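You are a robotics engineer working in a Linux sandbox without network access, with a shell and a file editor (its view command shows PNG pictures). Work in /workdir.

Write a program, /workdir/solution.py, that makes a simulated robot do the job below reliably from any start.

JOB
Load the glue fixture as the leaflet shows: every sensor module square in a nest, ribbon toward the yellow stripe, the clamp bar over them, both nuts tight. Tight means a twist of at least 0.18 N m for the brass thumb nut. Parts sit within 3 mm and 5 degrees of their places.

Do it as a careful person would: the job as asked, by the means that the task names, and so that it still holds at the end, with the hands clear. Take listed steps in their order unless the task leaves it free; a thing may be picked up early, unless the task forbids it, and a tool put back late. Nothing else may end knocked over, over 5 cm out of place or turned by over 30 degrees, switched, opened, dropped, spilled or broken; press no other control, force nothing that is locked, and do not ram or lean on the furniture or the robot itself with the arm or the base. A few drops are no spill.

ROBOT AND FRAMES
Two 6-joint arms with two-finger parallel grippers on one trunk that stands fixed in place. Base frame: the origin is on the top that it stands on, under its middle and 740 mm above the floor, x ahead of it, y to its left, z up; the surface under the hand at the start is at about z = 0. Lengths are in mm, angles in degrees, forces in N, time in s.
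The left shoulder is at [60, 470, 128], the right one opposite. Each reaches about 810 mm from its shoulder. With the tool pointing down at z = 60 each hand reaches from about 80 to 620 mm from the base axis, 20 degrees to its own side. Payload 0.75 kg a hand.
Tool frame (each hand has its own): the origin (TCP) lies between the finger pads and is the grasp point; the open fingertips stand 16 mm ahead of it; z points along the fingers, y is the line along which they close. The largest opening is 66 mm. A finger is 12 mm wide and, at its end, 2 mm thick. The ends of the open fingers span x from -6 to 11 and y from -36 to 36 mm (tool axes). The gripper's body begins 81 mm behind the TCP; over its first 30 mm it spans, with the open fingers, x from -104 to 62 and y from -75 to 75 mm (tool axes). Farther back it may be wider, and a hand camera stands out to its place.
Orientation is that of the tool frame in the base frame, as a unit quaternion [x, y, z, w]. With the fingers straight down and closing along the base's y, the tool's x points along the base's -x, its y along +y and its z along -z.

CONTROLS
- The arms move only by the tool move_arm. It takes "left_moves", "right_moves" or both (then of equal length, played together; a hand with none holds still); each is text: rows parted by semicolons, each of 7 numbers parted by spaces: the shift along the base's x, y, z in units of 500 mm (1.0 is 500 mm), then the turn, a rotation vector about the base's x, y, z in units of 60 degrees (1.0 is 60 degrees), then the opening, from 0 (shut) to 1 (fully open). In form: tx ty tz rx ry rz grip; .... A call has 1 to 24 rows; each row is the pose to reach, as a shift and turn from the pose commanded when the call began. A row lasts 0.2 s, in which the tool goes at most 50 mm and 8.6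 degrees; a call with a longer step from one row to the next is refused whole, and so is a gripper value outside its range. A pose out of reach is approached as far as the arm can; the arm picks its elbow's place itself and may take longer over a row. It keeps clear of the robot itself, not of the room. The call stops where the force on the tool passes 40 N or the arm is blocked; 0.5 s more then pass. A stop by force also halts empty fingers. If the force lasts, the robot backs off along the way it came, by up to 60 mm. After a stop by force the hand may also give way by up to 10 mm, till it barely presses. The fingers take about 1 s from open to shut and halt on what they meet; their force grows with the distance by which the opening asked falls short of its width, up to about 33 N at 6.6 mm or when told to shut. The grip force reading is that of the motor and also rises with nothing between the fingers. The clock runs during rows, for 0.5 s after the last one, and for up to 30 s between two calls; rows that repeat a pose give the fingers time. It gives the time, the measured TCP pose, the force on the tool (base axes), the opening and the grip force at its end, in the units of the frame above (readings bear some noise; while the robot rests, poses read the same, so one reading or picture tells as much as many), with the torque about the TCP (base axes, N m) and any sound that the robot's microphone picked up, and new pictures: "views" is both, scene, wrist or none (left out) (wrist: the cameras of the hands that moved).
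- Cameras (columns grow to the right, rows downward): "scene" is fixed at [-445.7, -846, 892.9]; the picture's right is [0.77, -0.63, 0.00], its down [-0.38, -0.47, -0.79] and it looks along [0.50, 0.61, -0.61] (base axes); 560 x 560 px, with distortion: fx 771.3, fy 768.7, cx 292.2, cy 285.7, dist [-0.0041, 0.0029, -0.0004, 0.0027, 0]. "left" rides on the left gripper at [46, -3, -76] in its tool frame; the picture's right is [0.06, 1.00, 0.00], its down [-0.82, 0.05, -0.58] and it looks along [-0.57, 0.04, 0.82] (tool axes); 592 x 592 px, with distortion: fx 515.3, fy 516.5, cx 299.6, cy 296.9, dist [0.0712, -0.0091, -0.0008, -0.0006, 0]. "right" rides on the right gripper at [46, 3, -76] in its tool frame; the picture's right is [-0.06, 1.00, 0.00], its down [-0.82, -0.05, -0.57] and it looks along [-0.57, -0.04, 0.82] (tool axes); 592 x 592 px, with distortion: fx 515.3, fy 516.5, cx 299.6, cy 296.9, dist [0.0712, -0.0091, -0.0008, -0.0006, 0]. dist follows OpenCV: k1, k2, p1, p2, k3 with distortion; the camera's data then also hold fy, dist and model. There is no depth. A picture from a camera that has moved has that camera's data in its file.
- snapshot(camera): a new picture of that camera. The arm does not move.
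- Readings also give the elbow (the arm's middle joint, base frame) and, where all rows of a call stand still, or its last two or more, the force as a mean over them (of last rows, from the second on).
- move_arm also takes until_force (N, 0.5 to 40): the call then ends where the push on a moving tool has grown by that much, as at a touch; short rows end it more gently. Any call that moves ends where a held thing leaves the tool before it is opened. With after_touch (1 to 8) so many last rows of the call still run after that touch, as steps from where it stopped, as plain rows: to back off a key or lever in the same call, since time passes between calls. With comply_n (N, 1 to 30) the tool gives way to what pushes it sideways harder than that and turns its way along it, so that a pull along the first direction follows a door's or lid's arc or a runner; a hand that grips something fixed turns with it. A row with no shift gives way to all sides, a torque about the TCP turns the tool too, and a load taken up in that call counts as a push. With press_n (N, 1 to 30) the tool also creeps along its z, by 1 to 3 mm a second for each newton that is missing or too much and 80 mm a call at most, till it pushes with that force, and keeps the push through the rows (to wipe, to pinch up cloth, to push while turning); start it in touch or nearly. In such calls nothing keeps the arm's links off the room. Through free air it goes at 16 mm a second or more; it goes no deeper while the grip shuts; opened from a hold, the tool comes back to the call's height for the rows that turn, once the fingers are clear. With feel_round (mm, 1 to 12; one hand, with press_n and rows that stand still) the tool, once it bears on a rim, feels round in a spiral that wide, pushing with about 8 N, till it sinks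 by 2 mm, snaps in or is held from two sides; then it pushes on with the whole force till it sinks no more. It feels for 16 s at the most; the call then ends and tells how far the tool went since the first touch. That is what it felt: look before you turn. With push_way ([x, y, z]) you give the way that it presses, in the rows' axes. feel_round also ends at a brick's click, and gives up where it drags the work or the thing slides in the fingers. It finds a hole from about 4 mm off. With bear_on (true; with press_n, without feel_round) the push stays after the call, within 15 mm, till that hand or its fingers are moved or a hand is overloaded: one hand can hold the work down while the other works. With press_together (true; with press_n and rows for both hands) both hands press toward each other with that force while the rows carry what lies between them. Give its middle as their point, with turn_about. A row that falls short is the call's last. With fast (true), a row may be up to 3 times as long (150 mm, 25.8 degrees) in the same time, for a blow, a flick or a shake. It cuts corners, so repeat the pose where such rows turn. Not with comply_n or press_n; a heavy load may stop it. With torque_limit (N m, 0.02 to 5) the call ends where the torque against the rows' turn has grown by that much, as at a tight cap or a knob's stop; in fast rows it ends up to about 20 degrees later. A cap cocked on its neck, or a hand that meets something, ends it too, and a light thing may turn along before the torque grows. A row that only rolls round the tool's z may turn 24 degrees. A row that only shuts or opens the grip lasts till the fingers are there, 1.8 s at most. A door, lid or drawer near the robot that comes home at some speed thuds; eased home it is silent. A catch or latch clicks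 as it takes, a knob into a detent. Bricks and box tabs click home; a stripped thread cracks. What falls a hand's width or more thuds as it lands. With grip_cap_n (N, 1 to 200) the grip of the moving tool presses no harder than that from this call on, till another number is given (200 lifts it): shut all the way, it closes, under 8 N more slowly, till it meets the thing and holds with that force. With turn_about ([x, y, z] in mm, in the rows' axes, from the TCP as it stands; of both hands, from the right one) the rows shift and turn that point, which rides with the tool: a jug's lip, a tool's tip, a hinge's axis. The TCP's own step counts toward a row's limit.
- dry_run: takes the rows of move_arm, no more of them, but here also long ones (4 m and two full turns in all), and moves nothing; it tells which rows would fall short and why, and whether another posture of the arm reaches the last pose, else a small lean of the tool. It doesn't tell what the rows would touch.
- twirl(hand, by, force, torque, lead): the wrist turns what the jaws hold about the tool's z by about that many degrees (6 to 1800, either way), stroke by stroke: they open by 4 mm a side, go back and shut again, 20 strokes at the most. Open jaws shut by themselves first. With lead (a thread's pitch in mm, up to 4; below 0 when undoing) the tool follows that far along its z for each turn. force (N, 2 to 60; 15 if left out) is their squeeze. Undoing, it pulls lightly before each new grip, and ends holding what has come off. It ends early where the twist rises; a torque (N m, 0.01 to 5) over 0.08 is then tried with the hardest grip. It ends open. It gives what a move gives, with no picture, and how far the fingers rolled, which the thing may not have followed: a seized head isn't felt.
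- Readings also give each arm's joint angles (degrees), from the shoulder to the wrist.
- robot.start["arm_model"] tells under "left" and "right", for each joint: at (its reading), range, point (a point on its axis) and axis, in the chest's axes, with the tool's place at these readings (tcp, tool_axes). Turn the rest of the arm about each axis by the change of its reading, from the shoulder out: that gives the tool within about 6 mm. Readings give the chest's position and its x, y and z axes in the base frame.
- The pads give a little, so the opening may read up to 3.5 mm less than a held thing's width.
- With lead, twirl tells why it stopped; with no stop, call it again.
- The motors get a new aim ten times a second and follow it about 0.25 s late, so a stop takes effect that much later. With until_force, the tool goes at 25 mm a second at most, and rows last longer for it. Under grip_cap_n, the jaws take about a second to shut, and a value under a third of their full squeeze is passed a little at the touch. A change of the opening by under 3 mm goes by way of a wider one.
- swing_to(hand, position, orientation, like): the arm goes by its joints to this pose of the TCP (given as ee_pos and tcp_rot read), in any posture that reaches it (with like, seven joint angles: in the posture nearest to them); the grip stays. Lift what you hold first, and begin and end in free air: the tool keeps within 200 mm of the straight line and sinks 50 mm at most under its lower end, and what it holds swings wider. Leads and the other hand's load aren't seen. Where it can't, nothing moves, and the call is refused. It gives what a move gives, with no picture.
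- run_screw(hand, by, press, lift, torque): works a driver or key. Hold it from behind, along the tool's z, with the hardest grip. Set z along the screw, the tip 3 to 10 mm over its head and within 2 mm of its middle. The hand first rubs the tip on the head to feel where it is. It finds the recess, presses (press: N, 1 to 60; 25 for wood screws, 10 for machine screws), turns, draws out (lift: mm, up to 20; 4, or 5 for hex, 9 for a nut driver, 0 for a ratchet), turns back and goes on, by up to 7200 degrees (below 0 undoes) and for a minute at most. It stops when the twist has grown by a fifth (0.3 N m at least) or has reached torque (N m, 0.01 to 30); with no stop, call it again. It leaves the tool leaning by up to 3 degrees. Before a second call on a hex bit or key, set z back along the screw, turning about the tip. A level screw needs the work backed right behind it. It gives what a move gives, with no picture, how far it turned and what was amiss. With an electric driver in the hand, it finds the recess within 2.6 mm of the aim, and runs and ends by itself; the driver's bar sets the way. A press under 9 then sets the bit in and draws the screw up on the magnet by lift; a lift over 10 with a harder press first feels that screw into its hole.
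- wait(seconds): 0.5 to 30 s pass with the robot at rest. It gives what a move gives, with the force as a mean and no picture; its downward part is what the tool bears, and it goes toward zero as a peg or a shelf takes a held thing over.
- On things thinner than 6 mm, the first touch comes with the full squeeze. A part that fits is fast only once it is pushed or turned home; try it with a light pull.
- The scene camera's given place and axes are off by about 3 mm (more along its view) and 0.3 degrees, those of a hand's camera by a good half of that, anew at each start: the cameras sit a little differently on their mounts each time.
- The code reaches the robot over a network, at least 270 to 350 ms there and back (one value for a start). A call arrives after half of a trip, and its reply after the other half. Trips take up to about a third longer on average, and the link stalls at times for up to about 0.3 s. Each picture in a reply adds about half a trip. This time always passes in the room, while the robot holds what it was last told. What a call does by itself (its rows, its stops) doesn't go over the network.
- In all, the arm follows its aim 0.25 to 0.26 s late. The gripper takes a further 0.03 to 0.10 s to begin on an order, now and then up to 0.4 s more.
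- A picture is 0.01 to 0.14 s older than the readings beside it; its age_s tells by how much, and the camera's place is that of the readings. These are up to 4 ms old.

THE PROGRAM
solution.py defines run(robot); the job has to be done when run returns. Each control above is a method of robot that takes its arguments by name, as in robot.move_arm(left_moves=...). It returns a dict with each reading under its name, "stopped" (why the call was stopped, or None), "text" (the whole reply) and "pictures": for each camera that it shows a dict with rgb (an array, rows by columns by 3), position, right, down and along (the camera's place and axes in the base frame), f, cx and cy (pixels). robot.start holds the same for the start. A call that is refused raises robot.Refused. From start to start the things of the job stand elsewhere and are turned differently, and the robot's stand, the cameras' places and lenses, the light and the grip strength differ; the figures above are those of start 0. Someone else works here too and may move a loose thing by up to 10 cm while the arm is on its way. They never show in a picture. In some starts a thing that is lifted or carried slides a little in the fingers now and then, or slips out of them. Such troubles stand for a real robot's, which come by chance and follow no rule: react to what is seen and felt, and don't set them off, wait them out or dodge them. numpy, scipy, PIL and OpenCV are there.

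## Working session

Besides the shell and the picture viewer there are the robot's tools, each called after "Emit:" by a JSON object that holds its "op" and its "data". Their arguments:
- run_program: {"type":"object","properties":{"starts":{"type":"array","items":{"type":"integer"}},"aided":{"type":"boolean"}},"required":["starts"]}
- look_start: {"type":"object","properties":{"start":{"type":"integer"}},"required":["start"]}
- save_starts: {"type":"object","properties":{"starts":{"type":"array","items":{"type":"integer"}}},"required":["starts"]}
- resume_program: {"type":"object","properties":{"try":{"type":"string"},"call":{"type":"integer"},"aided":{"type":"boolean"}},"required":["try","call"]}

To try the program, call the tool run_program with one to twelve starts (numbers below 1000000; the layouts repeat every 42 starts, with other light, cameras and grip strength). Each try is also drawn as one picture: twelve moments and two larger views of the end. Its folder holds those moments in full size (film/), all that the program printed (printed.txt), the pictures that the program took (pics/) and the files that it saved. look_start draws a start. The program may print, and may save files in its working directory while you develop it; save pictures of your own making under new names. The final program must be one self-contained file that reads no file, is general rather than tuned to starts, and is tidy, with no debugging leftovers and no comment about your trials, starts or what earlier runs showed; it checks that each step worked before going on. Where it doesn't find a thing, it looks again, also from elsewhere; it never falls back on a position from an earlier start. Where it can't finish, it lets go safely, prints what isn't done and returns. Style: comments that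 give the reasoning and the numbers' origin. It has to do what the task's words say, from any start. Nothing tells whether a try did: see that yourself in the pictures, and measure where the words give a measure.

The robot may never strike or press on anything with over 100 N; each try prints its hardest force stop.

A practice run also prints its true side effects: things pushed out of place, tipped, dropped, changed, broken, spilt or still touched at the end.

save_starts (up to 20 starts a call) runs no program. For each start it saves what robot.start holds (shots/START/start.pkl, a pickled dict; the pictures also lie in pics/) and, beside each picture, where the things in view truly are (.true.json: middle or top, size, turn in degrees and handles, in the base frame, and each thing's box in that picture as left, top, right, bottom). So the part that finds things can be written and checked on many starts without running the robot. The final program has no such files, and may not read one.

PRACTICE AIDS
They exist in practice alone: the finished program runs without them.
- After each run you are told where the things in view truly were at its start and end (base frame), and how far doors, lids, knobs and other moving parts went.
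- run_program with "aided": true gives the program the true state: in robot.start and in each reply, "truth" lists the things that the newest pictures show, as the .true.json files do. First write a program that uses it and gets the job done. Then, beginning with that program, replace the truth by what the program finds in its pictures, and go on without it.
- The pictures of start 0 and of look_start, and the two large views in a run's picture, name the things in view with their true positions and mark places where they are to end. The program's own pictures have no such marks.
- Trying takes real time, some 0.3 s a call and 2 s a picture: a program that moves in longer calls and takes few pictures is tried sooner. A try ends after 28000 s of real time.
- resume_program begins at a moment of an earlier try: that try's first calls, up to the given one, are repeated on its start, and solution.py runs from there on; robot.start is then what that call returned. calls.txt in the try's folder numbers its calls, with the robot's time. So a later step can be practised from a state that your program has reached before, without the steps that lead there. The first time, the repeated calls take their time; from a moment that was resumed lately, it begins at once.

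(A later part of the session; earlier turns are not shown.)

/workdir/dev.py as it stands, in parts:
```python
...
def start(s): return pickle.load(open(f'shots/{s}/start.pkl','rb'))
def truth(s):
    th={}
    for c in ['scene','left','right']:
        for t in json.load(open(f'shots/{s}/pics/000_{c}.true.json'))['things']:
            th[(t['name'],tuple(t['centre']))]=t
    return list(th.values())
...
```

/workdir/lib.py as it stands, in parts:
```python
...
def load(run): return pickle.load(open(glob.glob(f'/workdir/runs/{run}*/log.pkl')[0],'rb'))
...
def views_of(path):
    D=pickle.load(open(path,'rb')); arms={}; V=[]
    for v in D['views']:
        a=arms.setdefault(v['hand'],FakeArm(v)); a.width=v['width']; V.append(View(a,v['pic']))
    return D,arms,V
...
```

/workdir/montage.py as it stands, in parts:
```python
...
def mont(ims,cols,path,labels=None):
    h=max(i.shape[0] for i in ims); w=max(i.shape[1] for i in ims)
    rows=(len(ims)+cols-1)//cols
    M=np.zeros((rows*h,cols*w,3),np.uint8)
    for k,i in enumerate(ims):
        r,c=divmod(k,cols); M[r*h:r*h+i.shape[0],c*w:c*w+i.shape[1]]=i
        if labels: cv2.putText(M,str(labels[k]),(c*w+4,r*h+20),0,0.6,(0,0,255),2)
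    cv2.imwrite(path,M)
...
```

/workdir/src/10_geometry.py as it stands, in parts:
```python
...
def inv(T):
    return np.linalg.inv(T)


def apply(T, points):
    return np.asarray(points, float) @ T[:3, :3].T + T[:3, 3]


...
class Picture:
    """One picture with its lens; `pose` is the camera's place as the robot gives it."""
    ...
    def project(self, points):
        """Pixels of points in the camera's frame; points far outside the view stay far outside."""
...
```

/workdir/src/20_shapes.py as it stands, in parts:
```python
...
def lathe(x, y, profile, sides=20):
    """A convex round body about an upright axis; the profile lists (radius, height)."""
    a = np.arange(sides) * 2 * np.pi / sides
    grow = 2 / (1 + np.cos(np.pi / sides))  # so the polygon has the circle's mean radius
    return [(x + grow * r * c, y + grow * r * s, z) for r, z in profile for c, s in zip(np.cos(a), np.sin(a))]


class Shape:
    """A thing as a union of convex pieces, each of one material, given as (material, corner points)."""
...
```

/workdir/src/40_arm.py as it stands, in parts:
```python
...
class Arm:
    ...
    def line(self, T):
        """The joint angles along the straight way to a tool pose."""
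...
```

View /workdir/start0/pics/000_scene.png

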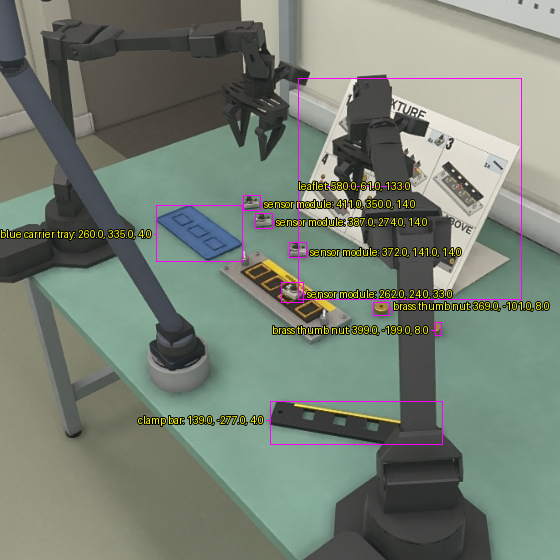

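```bash
cd /workdir && cat stats.py dev.py montage.py && python stats.py | head -60; cat shots/0/pics/*scene.true.json | head -c 2500; ls runs/009_start0 runs/009_start0/*; cat runs/009_start0/calls.txt | head -20
```

```text
import json,pickle,glob
import numpy as np
for s in range(42):
    th={}
    for c in ['scene','left','right']:
        for t in json.load(open(f'shots/{s}/pics/000_{c}.true.json'))['things']:
            th[(t['name'],tuple(t['centre']))]=t
    d=pickle.load(open(f'shots/{s}/start.pkl','rb'))
    print('==',s,'cam',d['pictures']['scene']['position'],d['pictures']['scene']['f'],d['pictures']['scene']['rgb'].shape,d['pictures']['left']['f'],d['pictures']['left']['rgb'].shape, d['arm_model']['left']['point'][1], d['chest position'])
    out={}
    for (n,c),t in sorted(th.items()):
        out.setdefault(n,[]).append('(%d,%d,%d y%d t%d)'%(*c,t['yaw'],t['tilt']))
    for n,v in out.items(): print('   ',n,' '.join(v))
import cv2,pickle,json,numpy as np
from scipy.spatial.transform import Rotation as Rot
from montage import mont
class Cam:
    def __init__(s,p):
        s.rgb=p['rgb']; s.t=np.array(p['position'],float)
        R=np.array([p['right'],p['down'],p['along']],float).T
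        u,_,v=np.linalg.svd(R); s.R=u@v
        s.K=np.array([[p['f'],0,p['cx']],[0,p.get('fy',p['f']),p['cy']],[0,0,1]]); s.d=np.array(p['dist'],float)
    def proj(s,P,R=None,t=None):
        R=s.R if R is None else R; t=s.t if t is None else t
        X=(np.asarray(P,float)-t)@R; x=X[...,0]/X[...,2]; y=X[...,1]/X[...,2]; r=x*x+y*y
        k1,k2,p1,p2,k3=s.d; g=1+r*(k1+r*(k2+r*k3))
        return np.stack([s.K[0,0]*(x*g+2*p1*x*y+p2*(r+2*x*x))+s.K[0,2],s.K[1,1]*(y*g+p1*(r+2*y*y)+2*p2*x*y)+s.K[1,2]],-1)
    def ray(s,uv):
        n=cv2.undistortPoints(np.array(uv,float).reshape(-1,1,2),s.K,s.d).reshape(-1,2)
        return np.c_[n,np.ones(len(n))]@s.R.T
    def back(s,uv,z):
        r=s.ray(uv); return s.t+r*((z-s.t[2])/r[:,2])[:,None]
    def ortho(s,x0,x1,y0,y1,z,res):
        xs=np.arange(x1,x0,-res); ys=np.arange(y1,y0,-res)
        X,Y=np.meshgrid(xs,ys,indexing='ij'); uv=s.proj(np.stack([X,Y,np.full_like(X,z)],-1)).astype(np.float32)
        return cv2.remap(s.rgb,uv[...,0],uv[...,1],cv2.INTER_CUBIC)
def start(s): return pickle.load(open(f'shots/{s}/start.pkl','rb'))
def truth(s):
    th={}
    for c in ['scene','left','right']:
        for t in json.load(open(f'shots/{s}/pics/000_{c}.true.json'))['things']:
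            th[(t['name'],tuple(t['centre']))]=t
    return list(th.values())
def zoom(rgb,x0,y0,w,k,grid=10):
    i=cv2.resize(rgb[y0:y0+w,x0:x0+w,::-1],None,fx=k,fy=k,interpolation=cv2.INTER_CUBIC)
    i=np.clip(255*(i/255.)**0.75*1.1,0,255).astype(np.uint8)
    for a in range(0,w,grid):
        if (x0+a)%(grid*2)==0 or True:
            cv2.line(i,(int((a+.5)*k),0),(int((a+.5)*k),6),(0,0,255)); cv2.line(i,(0,int((a+.5)*k)),(6,int((a+.5)*k)),(0,0,255))
            if a%(grid*2)==0:
                cv2.putText(i,str(x0+a),(int(a*k),18),0,0.35,(0,0,255)); cv2.putText(i,str(y0+a),(8,int(a*k)+6),0,0.35,(0,0,255))
    return i
import sys,cv2,pickle,numpy as np
def mont(ims,cols,path,labels=None):
    h=max(i.shape[0] for i in ims); w=max(i.shape[1] for i in ims)
    rows=(len(ims)+cols-1)//cols
    M=np.zeros((rows*h,cols*w,3),np.uint8)
    for k,i in enumerate(ims):
        r,c=divmod(k,cols); M[r*h:r*h+i.shape[0],c*w:c*w+i.shape[1]]=i
        if labels: cv2.putText(M,str(labels[k]),(c*w+4,r*h+20),0,0.6,(0,0,255),2)
    cv2.imwrite(path,M)
if __name__=='__main__':
    cam=sys.argv[1]; ss=[int(a) for a in sys.argv[2:]]
    mont([pickle.load(open(f'shots/{s}/start.pkl','rb'))['pictures'][cam]['rgb'][...,::-1] for s in ss],3,'m.png',ss)
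== 0 cam [-445.7 -846.   892.9] 771.3 (560, 560, 3) 515.3 (592, 592, 3) [60.0, 470.0, 0.0] [0.1, 0.1, 128.0]
    blue carrier tray (260,335,4 y-90 t0)
    brass thumb nut (369,-101,8 y11 t0) (399,-199,8 y-47 t0)
    clamp bar (139,-277,4 y-52 t0)
    leaflet (580,61,133 y-88 t0)
    sensor module (262,24,33 y-81 t0) (372,141,14 y147 t0) (387,274,14 y154 t0) (411,350,14 y154 t0)
== 1 cam [-304.  -741.   713.3] 487.0 (560, 560, 3) 515.3 (592, 592, 3) [60.0, 470.0, 0.0] [0.1, 0.1, 127.9]
    blue carrier tray (260,335,4 y-90 t0)
    brass thumb nut (153,-69,8 y136 t0) (352,-17,8 y-31 t0)
    clamp bar (322,-333,4 y-122 t0)
    leaflet (532,80,133 y-92 t0)
    sensor module (85,283,14 y-159 t0) (174,166,14 y-152 t0) (260,6,33 y-82 t10) (408,351,14 y-130 t0)
== 2 cam [-143.9   79.5 1448.5] 771.3 (560, 560, 3) 515.3 (592, 592, 3) [60.0, 470.0, 0.0] [-0.1, 0.1, 127.9]
    blue carrier tray (260,235,4 y-90 t0)
    brass thumb nut (179,-239,8 y-40 t0) (439,-73,8 y-99 t0)
    clamp bar (353,-317,4 y-116 t0)
    leaflet (570,-10,133 y-90 t0)
    sensor module (262,-76,33 y-81 t0) (355,-114,14 y90 t0) (375,18,14 y-121 t0)
== 3 cam [-588.1 -655.2 1129.2] 687.4 (560, 560, 3) 515.3 (592, 592, 3) [60.0, 470.0, 0.0] [-0.1, -0.1, 128.1]
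    blue carrier tray (210,385,4 y-90 t0)
    brass thumb nut (118,-96,8 y-93 t0) (372,-163,8 y0 t0)
    clamp bar (229,-323,4 y108 t0)
    leaflet (495,200,133 y-97 t0)
    sensor module (70,246,14 y-90 t0) (210,83,32 y-80 t9) (304,150,14 y56 t0) (326,24,14 y54 t0)
== 4 cam [-236.1 -909.9 1202.1] 771.3 (560, 560, 3) 515.3 (592, 592, 3) [60.0, 470.0, 0.0] [0.1, 0.1, 128.1]
    blue carrier tray (260,235,4 y-90 t0)
    brass thumb nut (143,-255,8 y-77 t0) (293,-303,8 y-42 t0)
    clamp bar (237,-478,4 y-60 t0)
    leaflet (527,-8,133 y-87 t0)
    sensor module (149,121,14 y120 t0) (262,-76,33 y-81 t0) (369,217,14 y-47 t0) (378,343,14 y-103 t0)
== 5 cam [-118.4  535.9 1004.8] 718.0 (560, 560, 3) 515.3 (592, 592, 3) [60.0, 470.0, 0.0] [-0.0, 0.2, 128.0]
    blue carrier tray (260,135,4 y-90 t0)
    brass thumb nut (101,-301,8 y160 t0) (109,-207,8 y72 t0)
    clamp bar (385,-313,4 y90 t0)
    leaflet (539,-131,133 y-90 t0)
    sensor module (124,-22,14 y104 t0) (156,-149,14 y160 t0) (262,-176,33 y-81 t0) (337,260,14 y176 t0)
== 6 cam [-515.7  370.3  661.2] 452.7 (560, 560, 3) 515.3 (592, 592, 3) [60.0, 470.0, 0.0] [0.1, -0.2, 127.8]
    blue carrier tray (210,285,4 y-90 t0)
    brass thumb nut (179,-206,8 y105 t0) (318,-154,8 y-146 t0)
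    clamp bar (79,-304,4 y-161 t0)
    leaflet (495,21,133 y-78 t0)
    sensor module (209,-19,33 y-78 t0) (304,292,14 y-99 t0) (313,54,14 y-69 t0) (315,207,14 y129 t0)
== 7 cam [-198.6 -325.9  898.6] 613.8 (560, 560, 3) 515.3 (592, 592, 3) [60.0, 470.0, 0.0] [-0.1, 0.0, 128.1]
    blue carrier tray (260,335,4 y-90 t0)
    brass thumb nut (136,-114,8 y-10 t0) (355,-52,8 y9 t0)
    clamp bar (297,-258,4 y81 t0)
    leaflet (546,-61,133 y-97 t0)
    sensor module (103,150,14 y-99 t0) (262,24,33 y-81 t0) (343,71,14 y164 t0) (379,374,14 y126 t0)
== 8 cam [-730.3 -860.8 1236. ] 771.3 (560, 560, 3) 515.3 (592, 592, 3) [60.0, 470.0, 0.0] [0.0, 0.0, 128.1]
    blue carrier tray (210,385,4 y-90 t0)
    brass thumb nut (44,89,8 y133 t0) (166,-254,8 y-39 t0)
    clamp bar (278,-261,4 y-89 t0)
    leaflet (496,-37,133 y-109 t0)
    sensor module (54,243,14 y65 t0) (211,82,32 y-85 t9) (279,2,14 y158 t0) (367,269,14 y89 t0)
== 9 cam [-345.1 -417.5 1027.4] 608.8 (560, 560, 3) 515.3 (592, 592, 3) [60.0, 470.0, 0.0] [0.0, -0.0, 128.0]
    blue carrier tray (210,185,4 y-90 t0)
    brass thumb nut (87,-187,8 y112 t0) (218,-393,8 y174 t0)
    clamp bar (284,-415,4 y-86 t0)
    sensor module (90,61,14 y62 t0) (210,-99,33 y-82 t0) (292,-152,14 y47 t0) (305,5,14 y71 t0)
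== 10 cam [-216.4  257.8  942.8] 708.1 (560, 560, 3) 515.3 (592, 592, 3) [60.0, 470.0, 0.0] [0.0, 0.1, 127.9]
{"time_s": 0.0, "things": [{"name": "sensor module", "centre": [411.0, 350.0, 14.0], "size": [34.0, 22.0, 27.0], "yaw": 154.0, "tilt": 0, "foot_top_z": [0.0, 27.0], "box": [243, 195, 260, 210]}, {"name": "sensor module", "centre": [387.0, 274.0, 14.0], "size": [34.0, 22.0, 27.0], "yaw": 154.0, "tilt": 0, "foot_top_z": [0.0, 27.0], "box": [255, 213, 272, 228]}, {"name": "sensor module", "centre": [372.0, 141.0, 14.0], "size": [34.0, 22.0, 27.0], "yaw": 147.0, "tilt": 0, "foot_top_z": [0.0, 27.0], "box": [289, 242, 306, 257]}, {"name": "sensor module", "centre": [262.0, 24.0, 33.0], "size": [34.0, 22.0, 27.0], "yaw": -81.0, "tilt": 0, "foot_top_z": [20.0, 47.0], "box": [281, 282, 303, 302]}, {"name": "clamp bar", "centre": [139.0, -277.0, 4.0], "size": [260.0, 46.0, 8.0], "yaw": -52.0, "tilt": 0, "foot_top_z": [0.0, 8.0], "box": [270, 401, 442, 444]}, {"name": "brass thumb nut", "centre": [399.0, -199.0, 8.0], "size": [26.0, 26.0, 15.0], "yaw": -47.0, "tilt": 0, "foot_top_z": [0.0, 15.0], "box": [435, 322, 441, 335]}, {"name": "brass thumb nut", "centre": [369.0, -101.0, 8.0], "size": [26.0, 26.0, 15.0], "yaw": 11.0, "tilt": 0, "foot_top_z": [0.0, 15.0], "box": [373, 302, 389, 315]}, {"name": "blue carrier tray", "centre": [260.0, 335.0, 4.0], "size": [200.0, 90.0, 8.0], "yaw": -90.0, "tilt": 0, "foot_top_z": [0.0, 8.0], "box": [156, 205, 242, 261]}, {"name": "leaflet", "centre": [580.0, 61.0, 133.0], "size": [420.0, 193.0, 265.0], "yaw": -88.0, "tilt": 0, "foot_top_z": [0.0, 265.0], "box": [298, 78, 521, 299]}]}runs/009_start0/calls.txt
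runs/009_start0/film.png
runs/009_start0/log.pkl
runs/009_start0/printed.txt
runs/009_start0/solution.py

runs/009_start0:
calls.txt
film
film.png
log.pkl
pics
printed.txt
solution.py

runs/009_start0/film:
00_0s.png
01_10s.png
02_17s.png
03_23s.png
04_30s.png
05_36s.png
06_50s.png
07_58s.png
08_65s.png
09_73s.png
10_81s.png
11_81s.png

runs/009_start0/pics:
000_left.json
000_left.png
000_right.json
000_right.png
000_scene.json
000_scene.png
007_left.json
007_left.png
009_left.json
009_left.png
012_left.json
012_left.png
014_left.json
014_left.png
018_right.json
018_right.png
021_right.json
021_right.png
023_right.json
023_right.png
026_right.json
026_right.png
030_left.json
030_left.png
034_left.json
034_left.png
039_right.json
039_right.png
043_right.json
043_right.png
1 4.7 s move_arm
2 9.5 s move_arm
3 13.1 s move_arm
4 16.6 s move_arm
5 16.9 s snapshot
6 19.8 s move_arm
7 20.1 s snapshot
8 22.9 s move_arm
9 23.3 s snapshot
10 26.1 s move_arm
11 26.5 s snapshot
12 29.9 s move_arm
13 33.1 s move_arm
14 33.4 s snapshot
15 36.3 s move_arm
16 36.6 s snapshot
17 39.5 s move_arm
18 39.9 s snapshot
19 42.7 s move_arm
20 43.0 s snapshot
```

```bash
cd /workdir && python - <<'E'
from dev import *
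for s in range(42):
    T=truth(s); o=''
    for n,c in (('sensor module','M'),('clamp bar','B'),('brass thumb nut','N'),('leaflet','L'),('blue carrier tray','T')):
        o+=' '+c+''.join('(%d,%d%s%s)'%(*t['centre'][:2],'^' if c=='M' and t['centre'][2]>20 else '', ' %d'%t['yaw'] if c in 'MBL' else '') for t in T if t['name']==n)
    print(s,o)
E
```

```text
0  M(411,350 154)(387,274 154)(372,141 147)(262,24^ -81) B(139,-277 -52) N(399,-199)(369,-101) L(580,61 -88) T(260,335)
1  M(408,351 -130)(174,166 -152)(85,283 -159)(260,6^ -82) B(322,-333 -122) N(153,-69)(352,-17) L(532,80 -92) T(260,335)
2  M(375,18 -121)(355,-114 90)(262,-76^ -81) B(353,-317 -116) N(439,-73)(179,-239) L(570,-10 -90) T(260,235)
3  M(70,246 -90)(304,150 56)(326,24 54)(210,83^ -80) B(229,-323 108) N(372,-163)(118,-96) L(495,200 -97) T(210,385)
4  M(378,343 -103)(149,121 120)(369,217 -47)(262,-76^ -81) B(237,-478 -60) N(293,-303)(143,-255) L(527,-8 -87) T(260,235)
5  M(337,260 176)(156,-149 160)(124,-22 104)(262,-176^ -81) B(385,-313 90) N(101,-301)(109,-207) L(539,-131 -90) T(260,135)
6  M(304,292 -99)(313,54 -69)(315,207 129)(209,-19^ -78) B(79,-304 -161) N(179,-206)(318,-154) L(495,21 -78) T(210,285)
7  M(379,374 126)(103,150 -99)(343,71 164)(262,24^ -81) B(297,-258 81) N(136,-114)(355,-52) L(546,-61 -97) T(260,335)
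8  M(279,2 158)(54,243 65)(367,269 89)(211,82^ -85) B(278,-261 -89) N(44,89)(166,-254) L(496,-37 -109) T(210,385)
9  M(90,61 62)(305,5 71)(292,-152 47)(210,-99^ -82) B(284,-415 -86) N(218,-393)(87,-187) L T(210,185)
10  M(315,299 41)(273,187 -70)(396,126 -32)(262,-76^ -81) B(307,-403 -91) N(232,-300)(149,-119) L(564,-44 -82) T(185,262)
11  M(352,5 -11)(155,205 -127)(404,216 -114)(262,-126^ -81) B(357,-409 -14) N(253,-286)(149,-296) L(529,-48 -91) T(260,185)
12  M(89,199 179)(283,585 -20)(155,174 66)(262,124^ -81) B(409,-113 -80) N(163,-186)(200,-77) L(576,165 -89) T(260,435)
13  M(59,278 41)(349,424 138)(320,133 3)(212,74^ -81) B(341,-221 -74) N(59,-129)(348,7) L(520,113 -93) T(210,385)
14  M(298,312 -10)(68,181 -178)(274,-42 74)(162,-26^ -81) B(250,-327 -80) N(109,-193)(75,-322) L(477,-60 -90) T(160,285)
15  M(390,119 -157)(352,182 90)(147,-23 156)(262,24^ -81) B(372,-143 76) N(241,-372)(254,-182) L(584,57 -81) T(260,335)
16  M(301,80 -2)(69,160 166)(118,-36 -180)(212,-142^ -80) B(355,-443 -127) N(131,-288)(295,-269) L T(210,185)
17  M(135,121 -130)(142,195 170)(361,298 -91)(262,24^ -81) B(327,-221 66) N(408,-3)(116,-317) L(573,-1 -80) T(260,335)
18  M(367,124 32)(394,-28 48)(134,-119 178)(262,-176^ -81) B(350,-560 -88) N(329,-59)(277,-324) L(551,-251 -90) T
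19  M(308,170 -140)(317,114 6)(131,127 -54)(212,-76^ -81) B(112,-204 112) N(360,-56)(414,-433) L(506,-145 -86) T(210,235)
20  M(261,377 -10)(400,270 111)(298,179 172)(212,-76^ -81) B(357,-367 -46) N(167,-300)(57,-314) L(469,2 -82) T(210,235)
21  M(55,73 175)(323,49 -78)(76,273 138)(209,-33^ -83) B(261,-351 -166) N(154,-238)(308,-252) L(493,47 -87) T(210,285)
22  M(-3,345 -110)(73,51 -123)(304,53 43)(210,-15^ -86) B(139,-212 24) N(329,-16)(363,-312) L(523,52 -100) T(210,285)
23  M(352,-4 57)(354,178 -15)(155,77 71)(262,-126^ -81) B(286,-422 -108) N(159,-228)(449,-319) L T(260,185)
24  M(313,281 123)(127,358 -34)(257,102 95)(162,-76^ -81) B(201,-351 -100) N(-26,-299)(264,-86) L(444,4 -88) T(160,235)
25  M(366,347 -150)(319,130 -14)(321,1 46)(212,-126^ -81) B(323,-257 -87) N(448,-449)(23,-287) L(498,-170 -82) T(210,185)
26  M(390,121 136)(388,10 155)(186,102 -57)(259,-83^ -83) B(244,-474 -75) N(362,-306)(51,-129) L(559,-138 -91) T(260,235)
27  M(311,312 38)(211,540 -87)(331,175 -34)(212,74^ -81) B(318,-237 88) N(50,-168)(319,-47) L(493,50 -84) T(210,385)
28  M(200,124 -42)(263,316 -37)(196,190 133)(112,-26^ -81) B(215,-182 90) N(207,3)(25,-276) L(402,44 -100) T(110,285)
29  M(412,389 -41)(94,169 -47)(335,115 167)(261,30^ -84) B(243,-319 51) N(351,58)(97,-8) L(564,59 -76) T(260,335)
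30  M(327,210 -57)(389,-14 68)(327,-215 -106)(260,-84^ -80) B(163,-355 -174) N(338,-8) L(563,-79 -88) T(379,268)
31  M(102,247 90)(211,430 -5)(345,-85 60)(212,-26^ -81) B(342,-312 -137) N(164,-344)(59,-137) L(491,31 -92) T(263,322)
32  M(328,34 -74)(360,109 86)(93,201 -171)(211,-15^ -84) B(104,-217 9) N(313,-268)(345,-46) L(500,-64 -92) T(210,285)
33  M(108,96 -160)(319,-65 79)(198,126 79)(212,-126^ -81) B(424,-409 -174) N(114,-182)(336,-145) L(505,-56 -94) T(277,193)
34  M(409,113 117)(89,201 -12)(227,329 -117)(262,-76^ -81) B(183,-303 -70) N(381,38)(413,-24) L(574,-68 -93) T(287,283)
35  M(140,265 42)(381,41 154)(83,304 148)(262,24^ -81) B(372,-294 -90) N(301,-194)(88,-49) L(575,40 -79) T(260,335)
36  M(150,581 92)(351,425 -13)(348,230 -72)(262,124^ -81) B(98,-82 92) N(334,-213)(258,-182) L T(260,435)
37  M(69,299 39)(385,236 62)(152,45 -126)(262,-76^ -81) B(370,-262 88) N(244,-376)(200,-211) L(536,-17 -91) T(145,144)
38  M(343,222 -69)(354,-37 -166)(175,203 -37)(262,24^ -81) B(333,-339 93) N(119,-126)(63,-175) L(579,59 -101) T(260,335)
39  M(126,160 -54)(382,57 163)(117,346 -51)(260,-69^ -76) B(282,-485 147) N(71,-178)(129,-152) L(572,-28 -75) T(260,235)
40  M(400,37 152)(369,316 -139)(141,269 -29)(262,24^ -81) B(305,-305 -155) N(192,-122)(391,-61) L(574,114 -78) T(260,335)
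41  M(361,104 53)(433,261 29)(34,241 26)(260,25^ -83) B(382,-299 59) N(418,23)(185,-30) L(576,88 -91) T(260,335)
```

View /workdir/runs/009_start0/film.png

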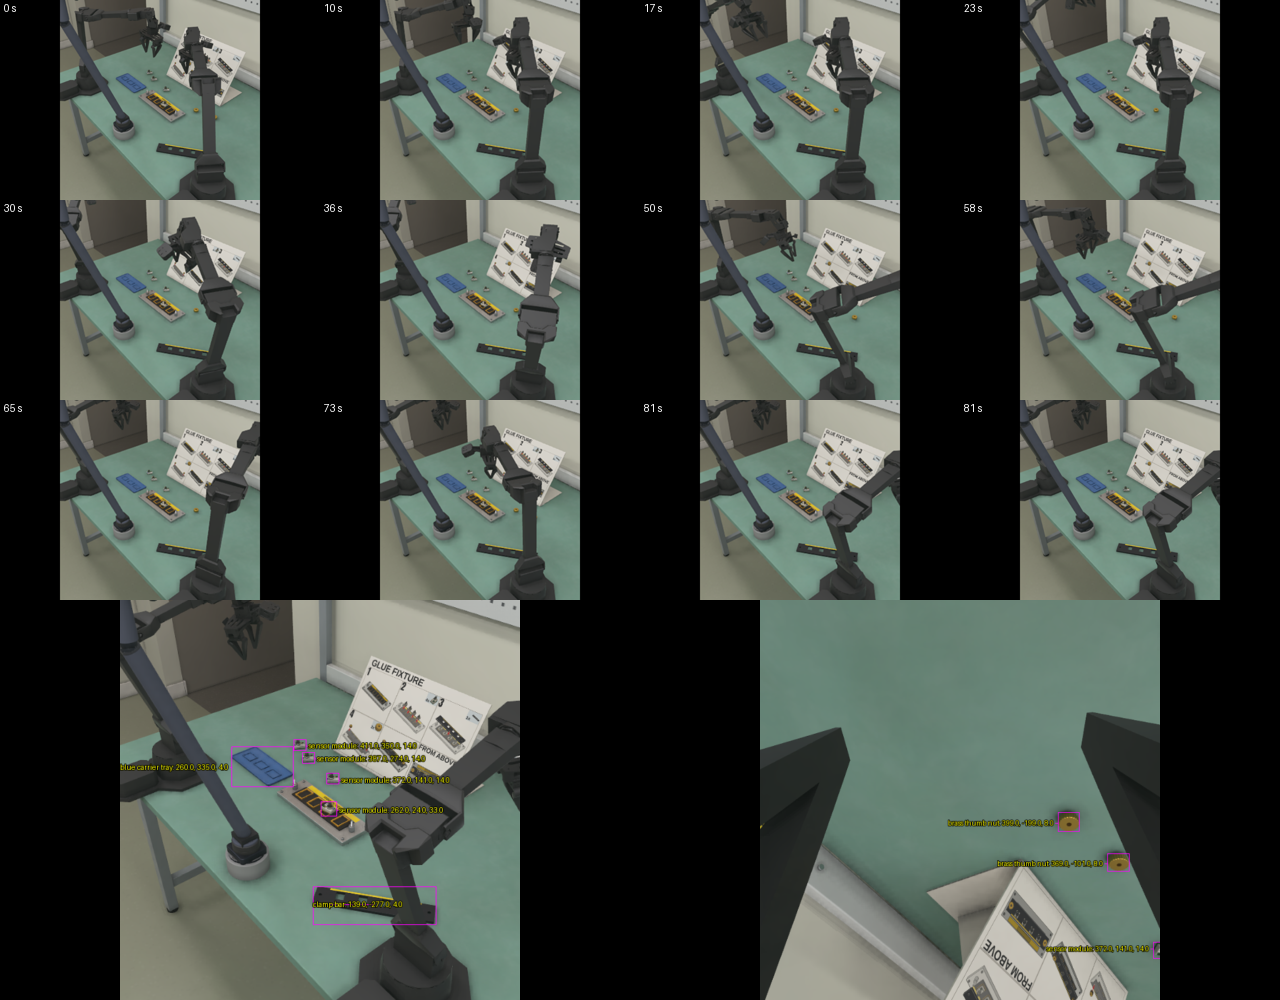

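```bash
cd /workdir && cat > t10.py <<'E'
from lib import *
cal=pickle.load(open('cal009.pkl','rb'))
def stand():
    p=[("finger",lathe(0,0,[(48,0),(48,45)],12)),("finger",lathe(0,0,[(38,45),(38,110)],12)),
       ("finger",lathe(0,0,[(22,110)],12)+lathe(-100,0,[(22,400)],12))]
    for s in (-1,1):
        p+=[("finger",lathe(60,470*s,[(108,0),(108,20)],12)),("finger",lathe(60,470*s,[(75,20),(62,80),(62,150)],12))]
    return Shape(p)
S=stand(); ims=[]
def wire(pic,T,sh,im,k):
    for e in sh.edges:
        P=apply(T,[e[:3],e[3:6]])
        if P[:,2].min()<30: continue
        a,b=pic.project(P)*k
        cv2.line(im,tuple(a.astype(int)),tuple(b.astype(int)),(0,0,255),1,cv2.LINE_AA)
for s in (0,6,5):
    d=start(s); pic=Picture(d['pictures']['scene']); k=1.2
    im=cv2.resize((255*(pic.rgb[...,::-1]/255.)**.6).astype(np.uint8),None,fx=k,fy=k,interpolation=cv2.INTER_CUBIC)
    wire(pic,inv(pic.pose),S,im,k); ims.append(im)
D,arms,V=views_of('runs/009_start22/log.pkl'); F,arms['left'].offsets,arms['right'].offsets=cal[22]
for v in (V[0],V[4],V[8]):
    k=1.13; im=cv2.resize((255*(v.rgb[...,::-1]/255.)**.6).astype(np.uint8),None,fx=k,fy=k); wire(v,inv(v.camera),S,im,k); ims.append(im)
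mont(ims,3,'m.png')
E
python t10.py
```

```text
(no output)
```

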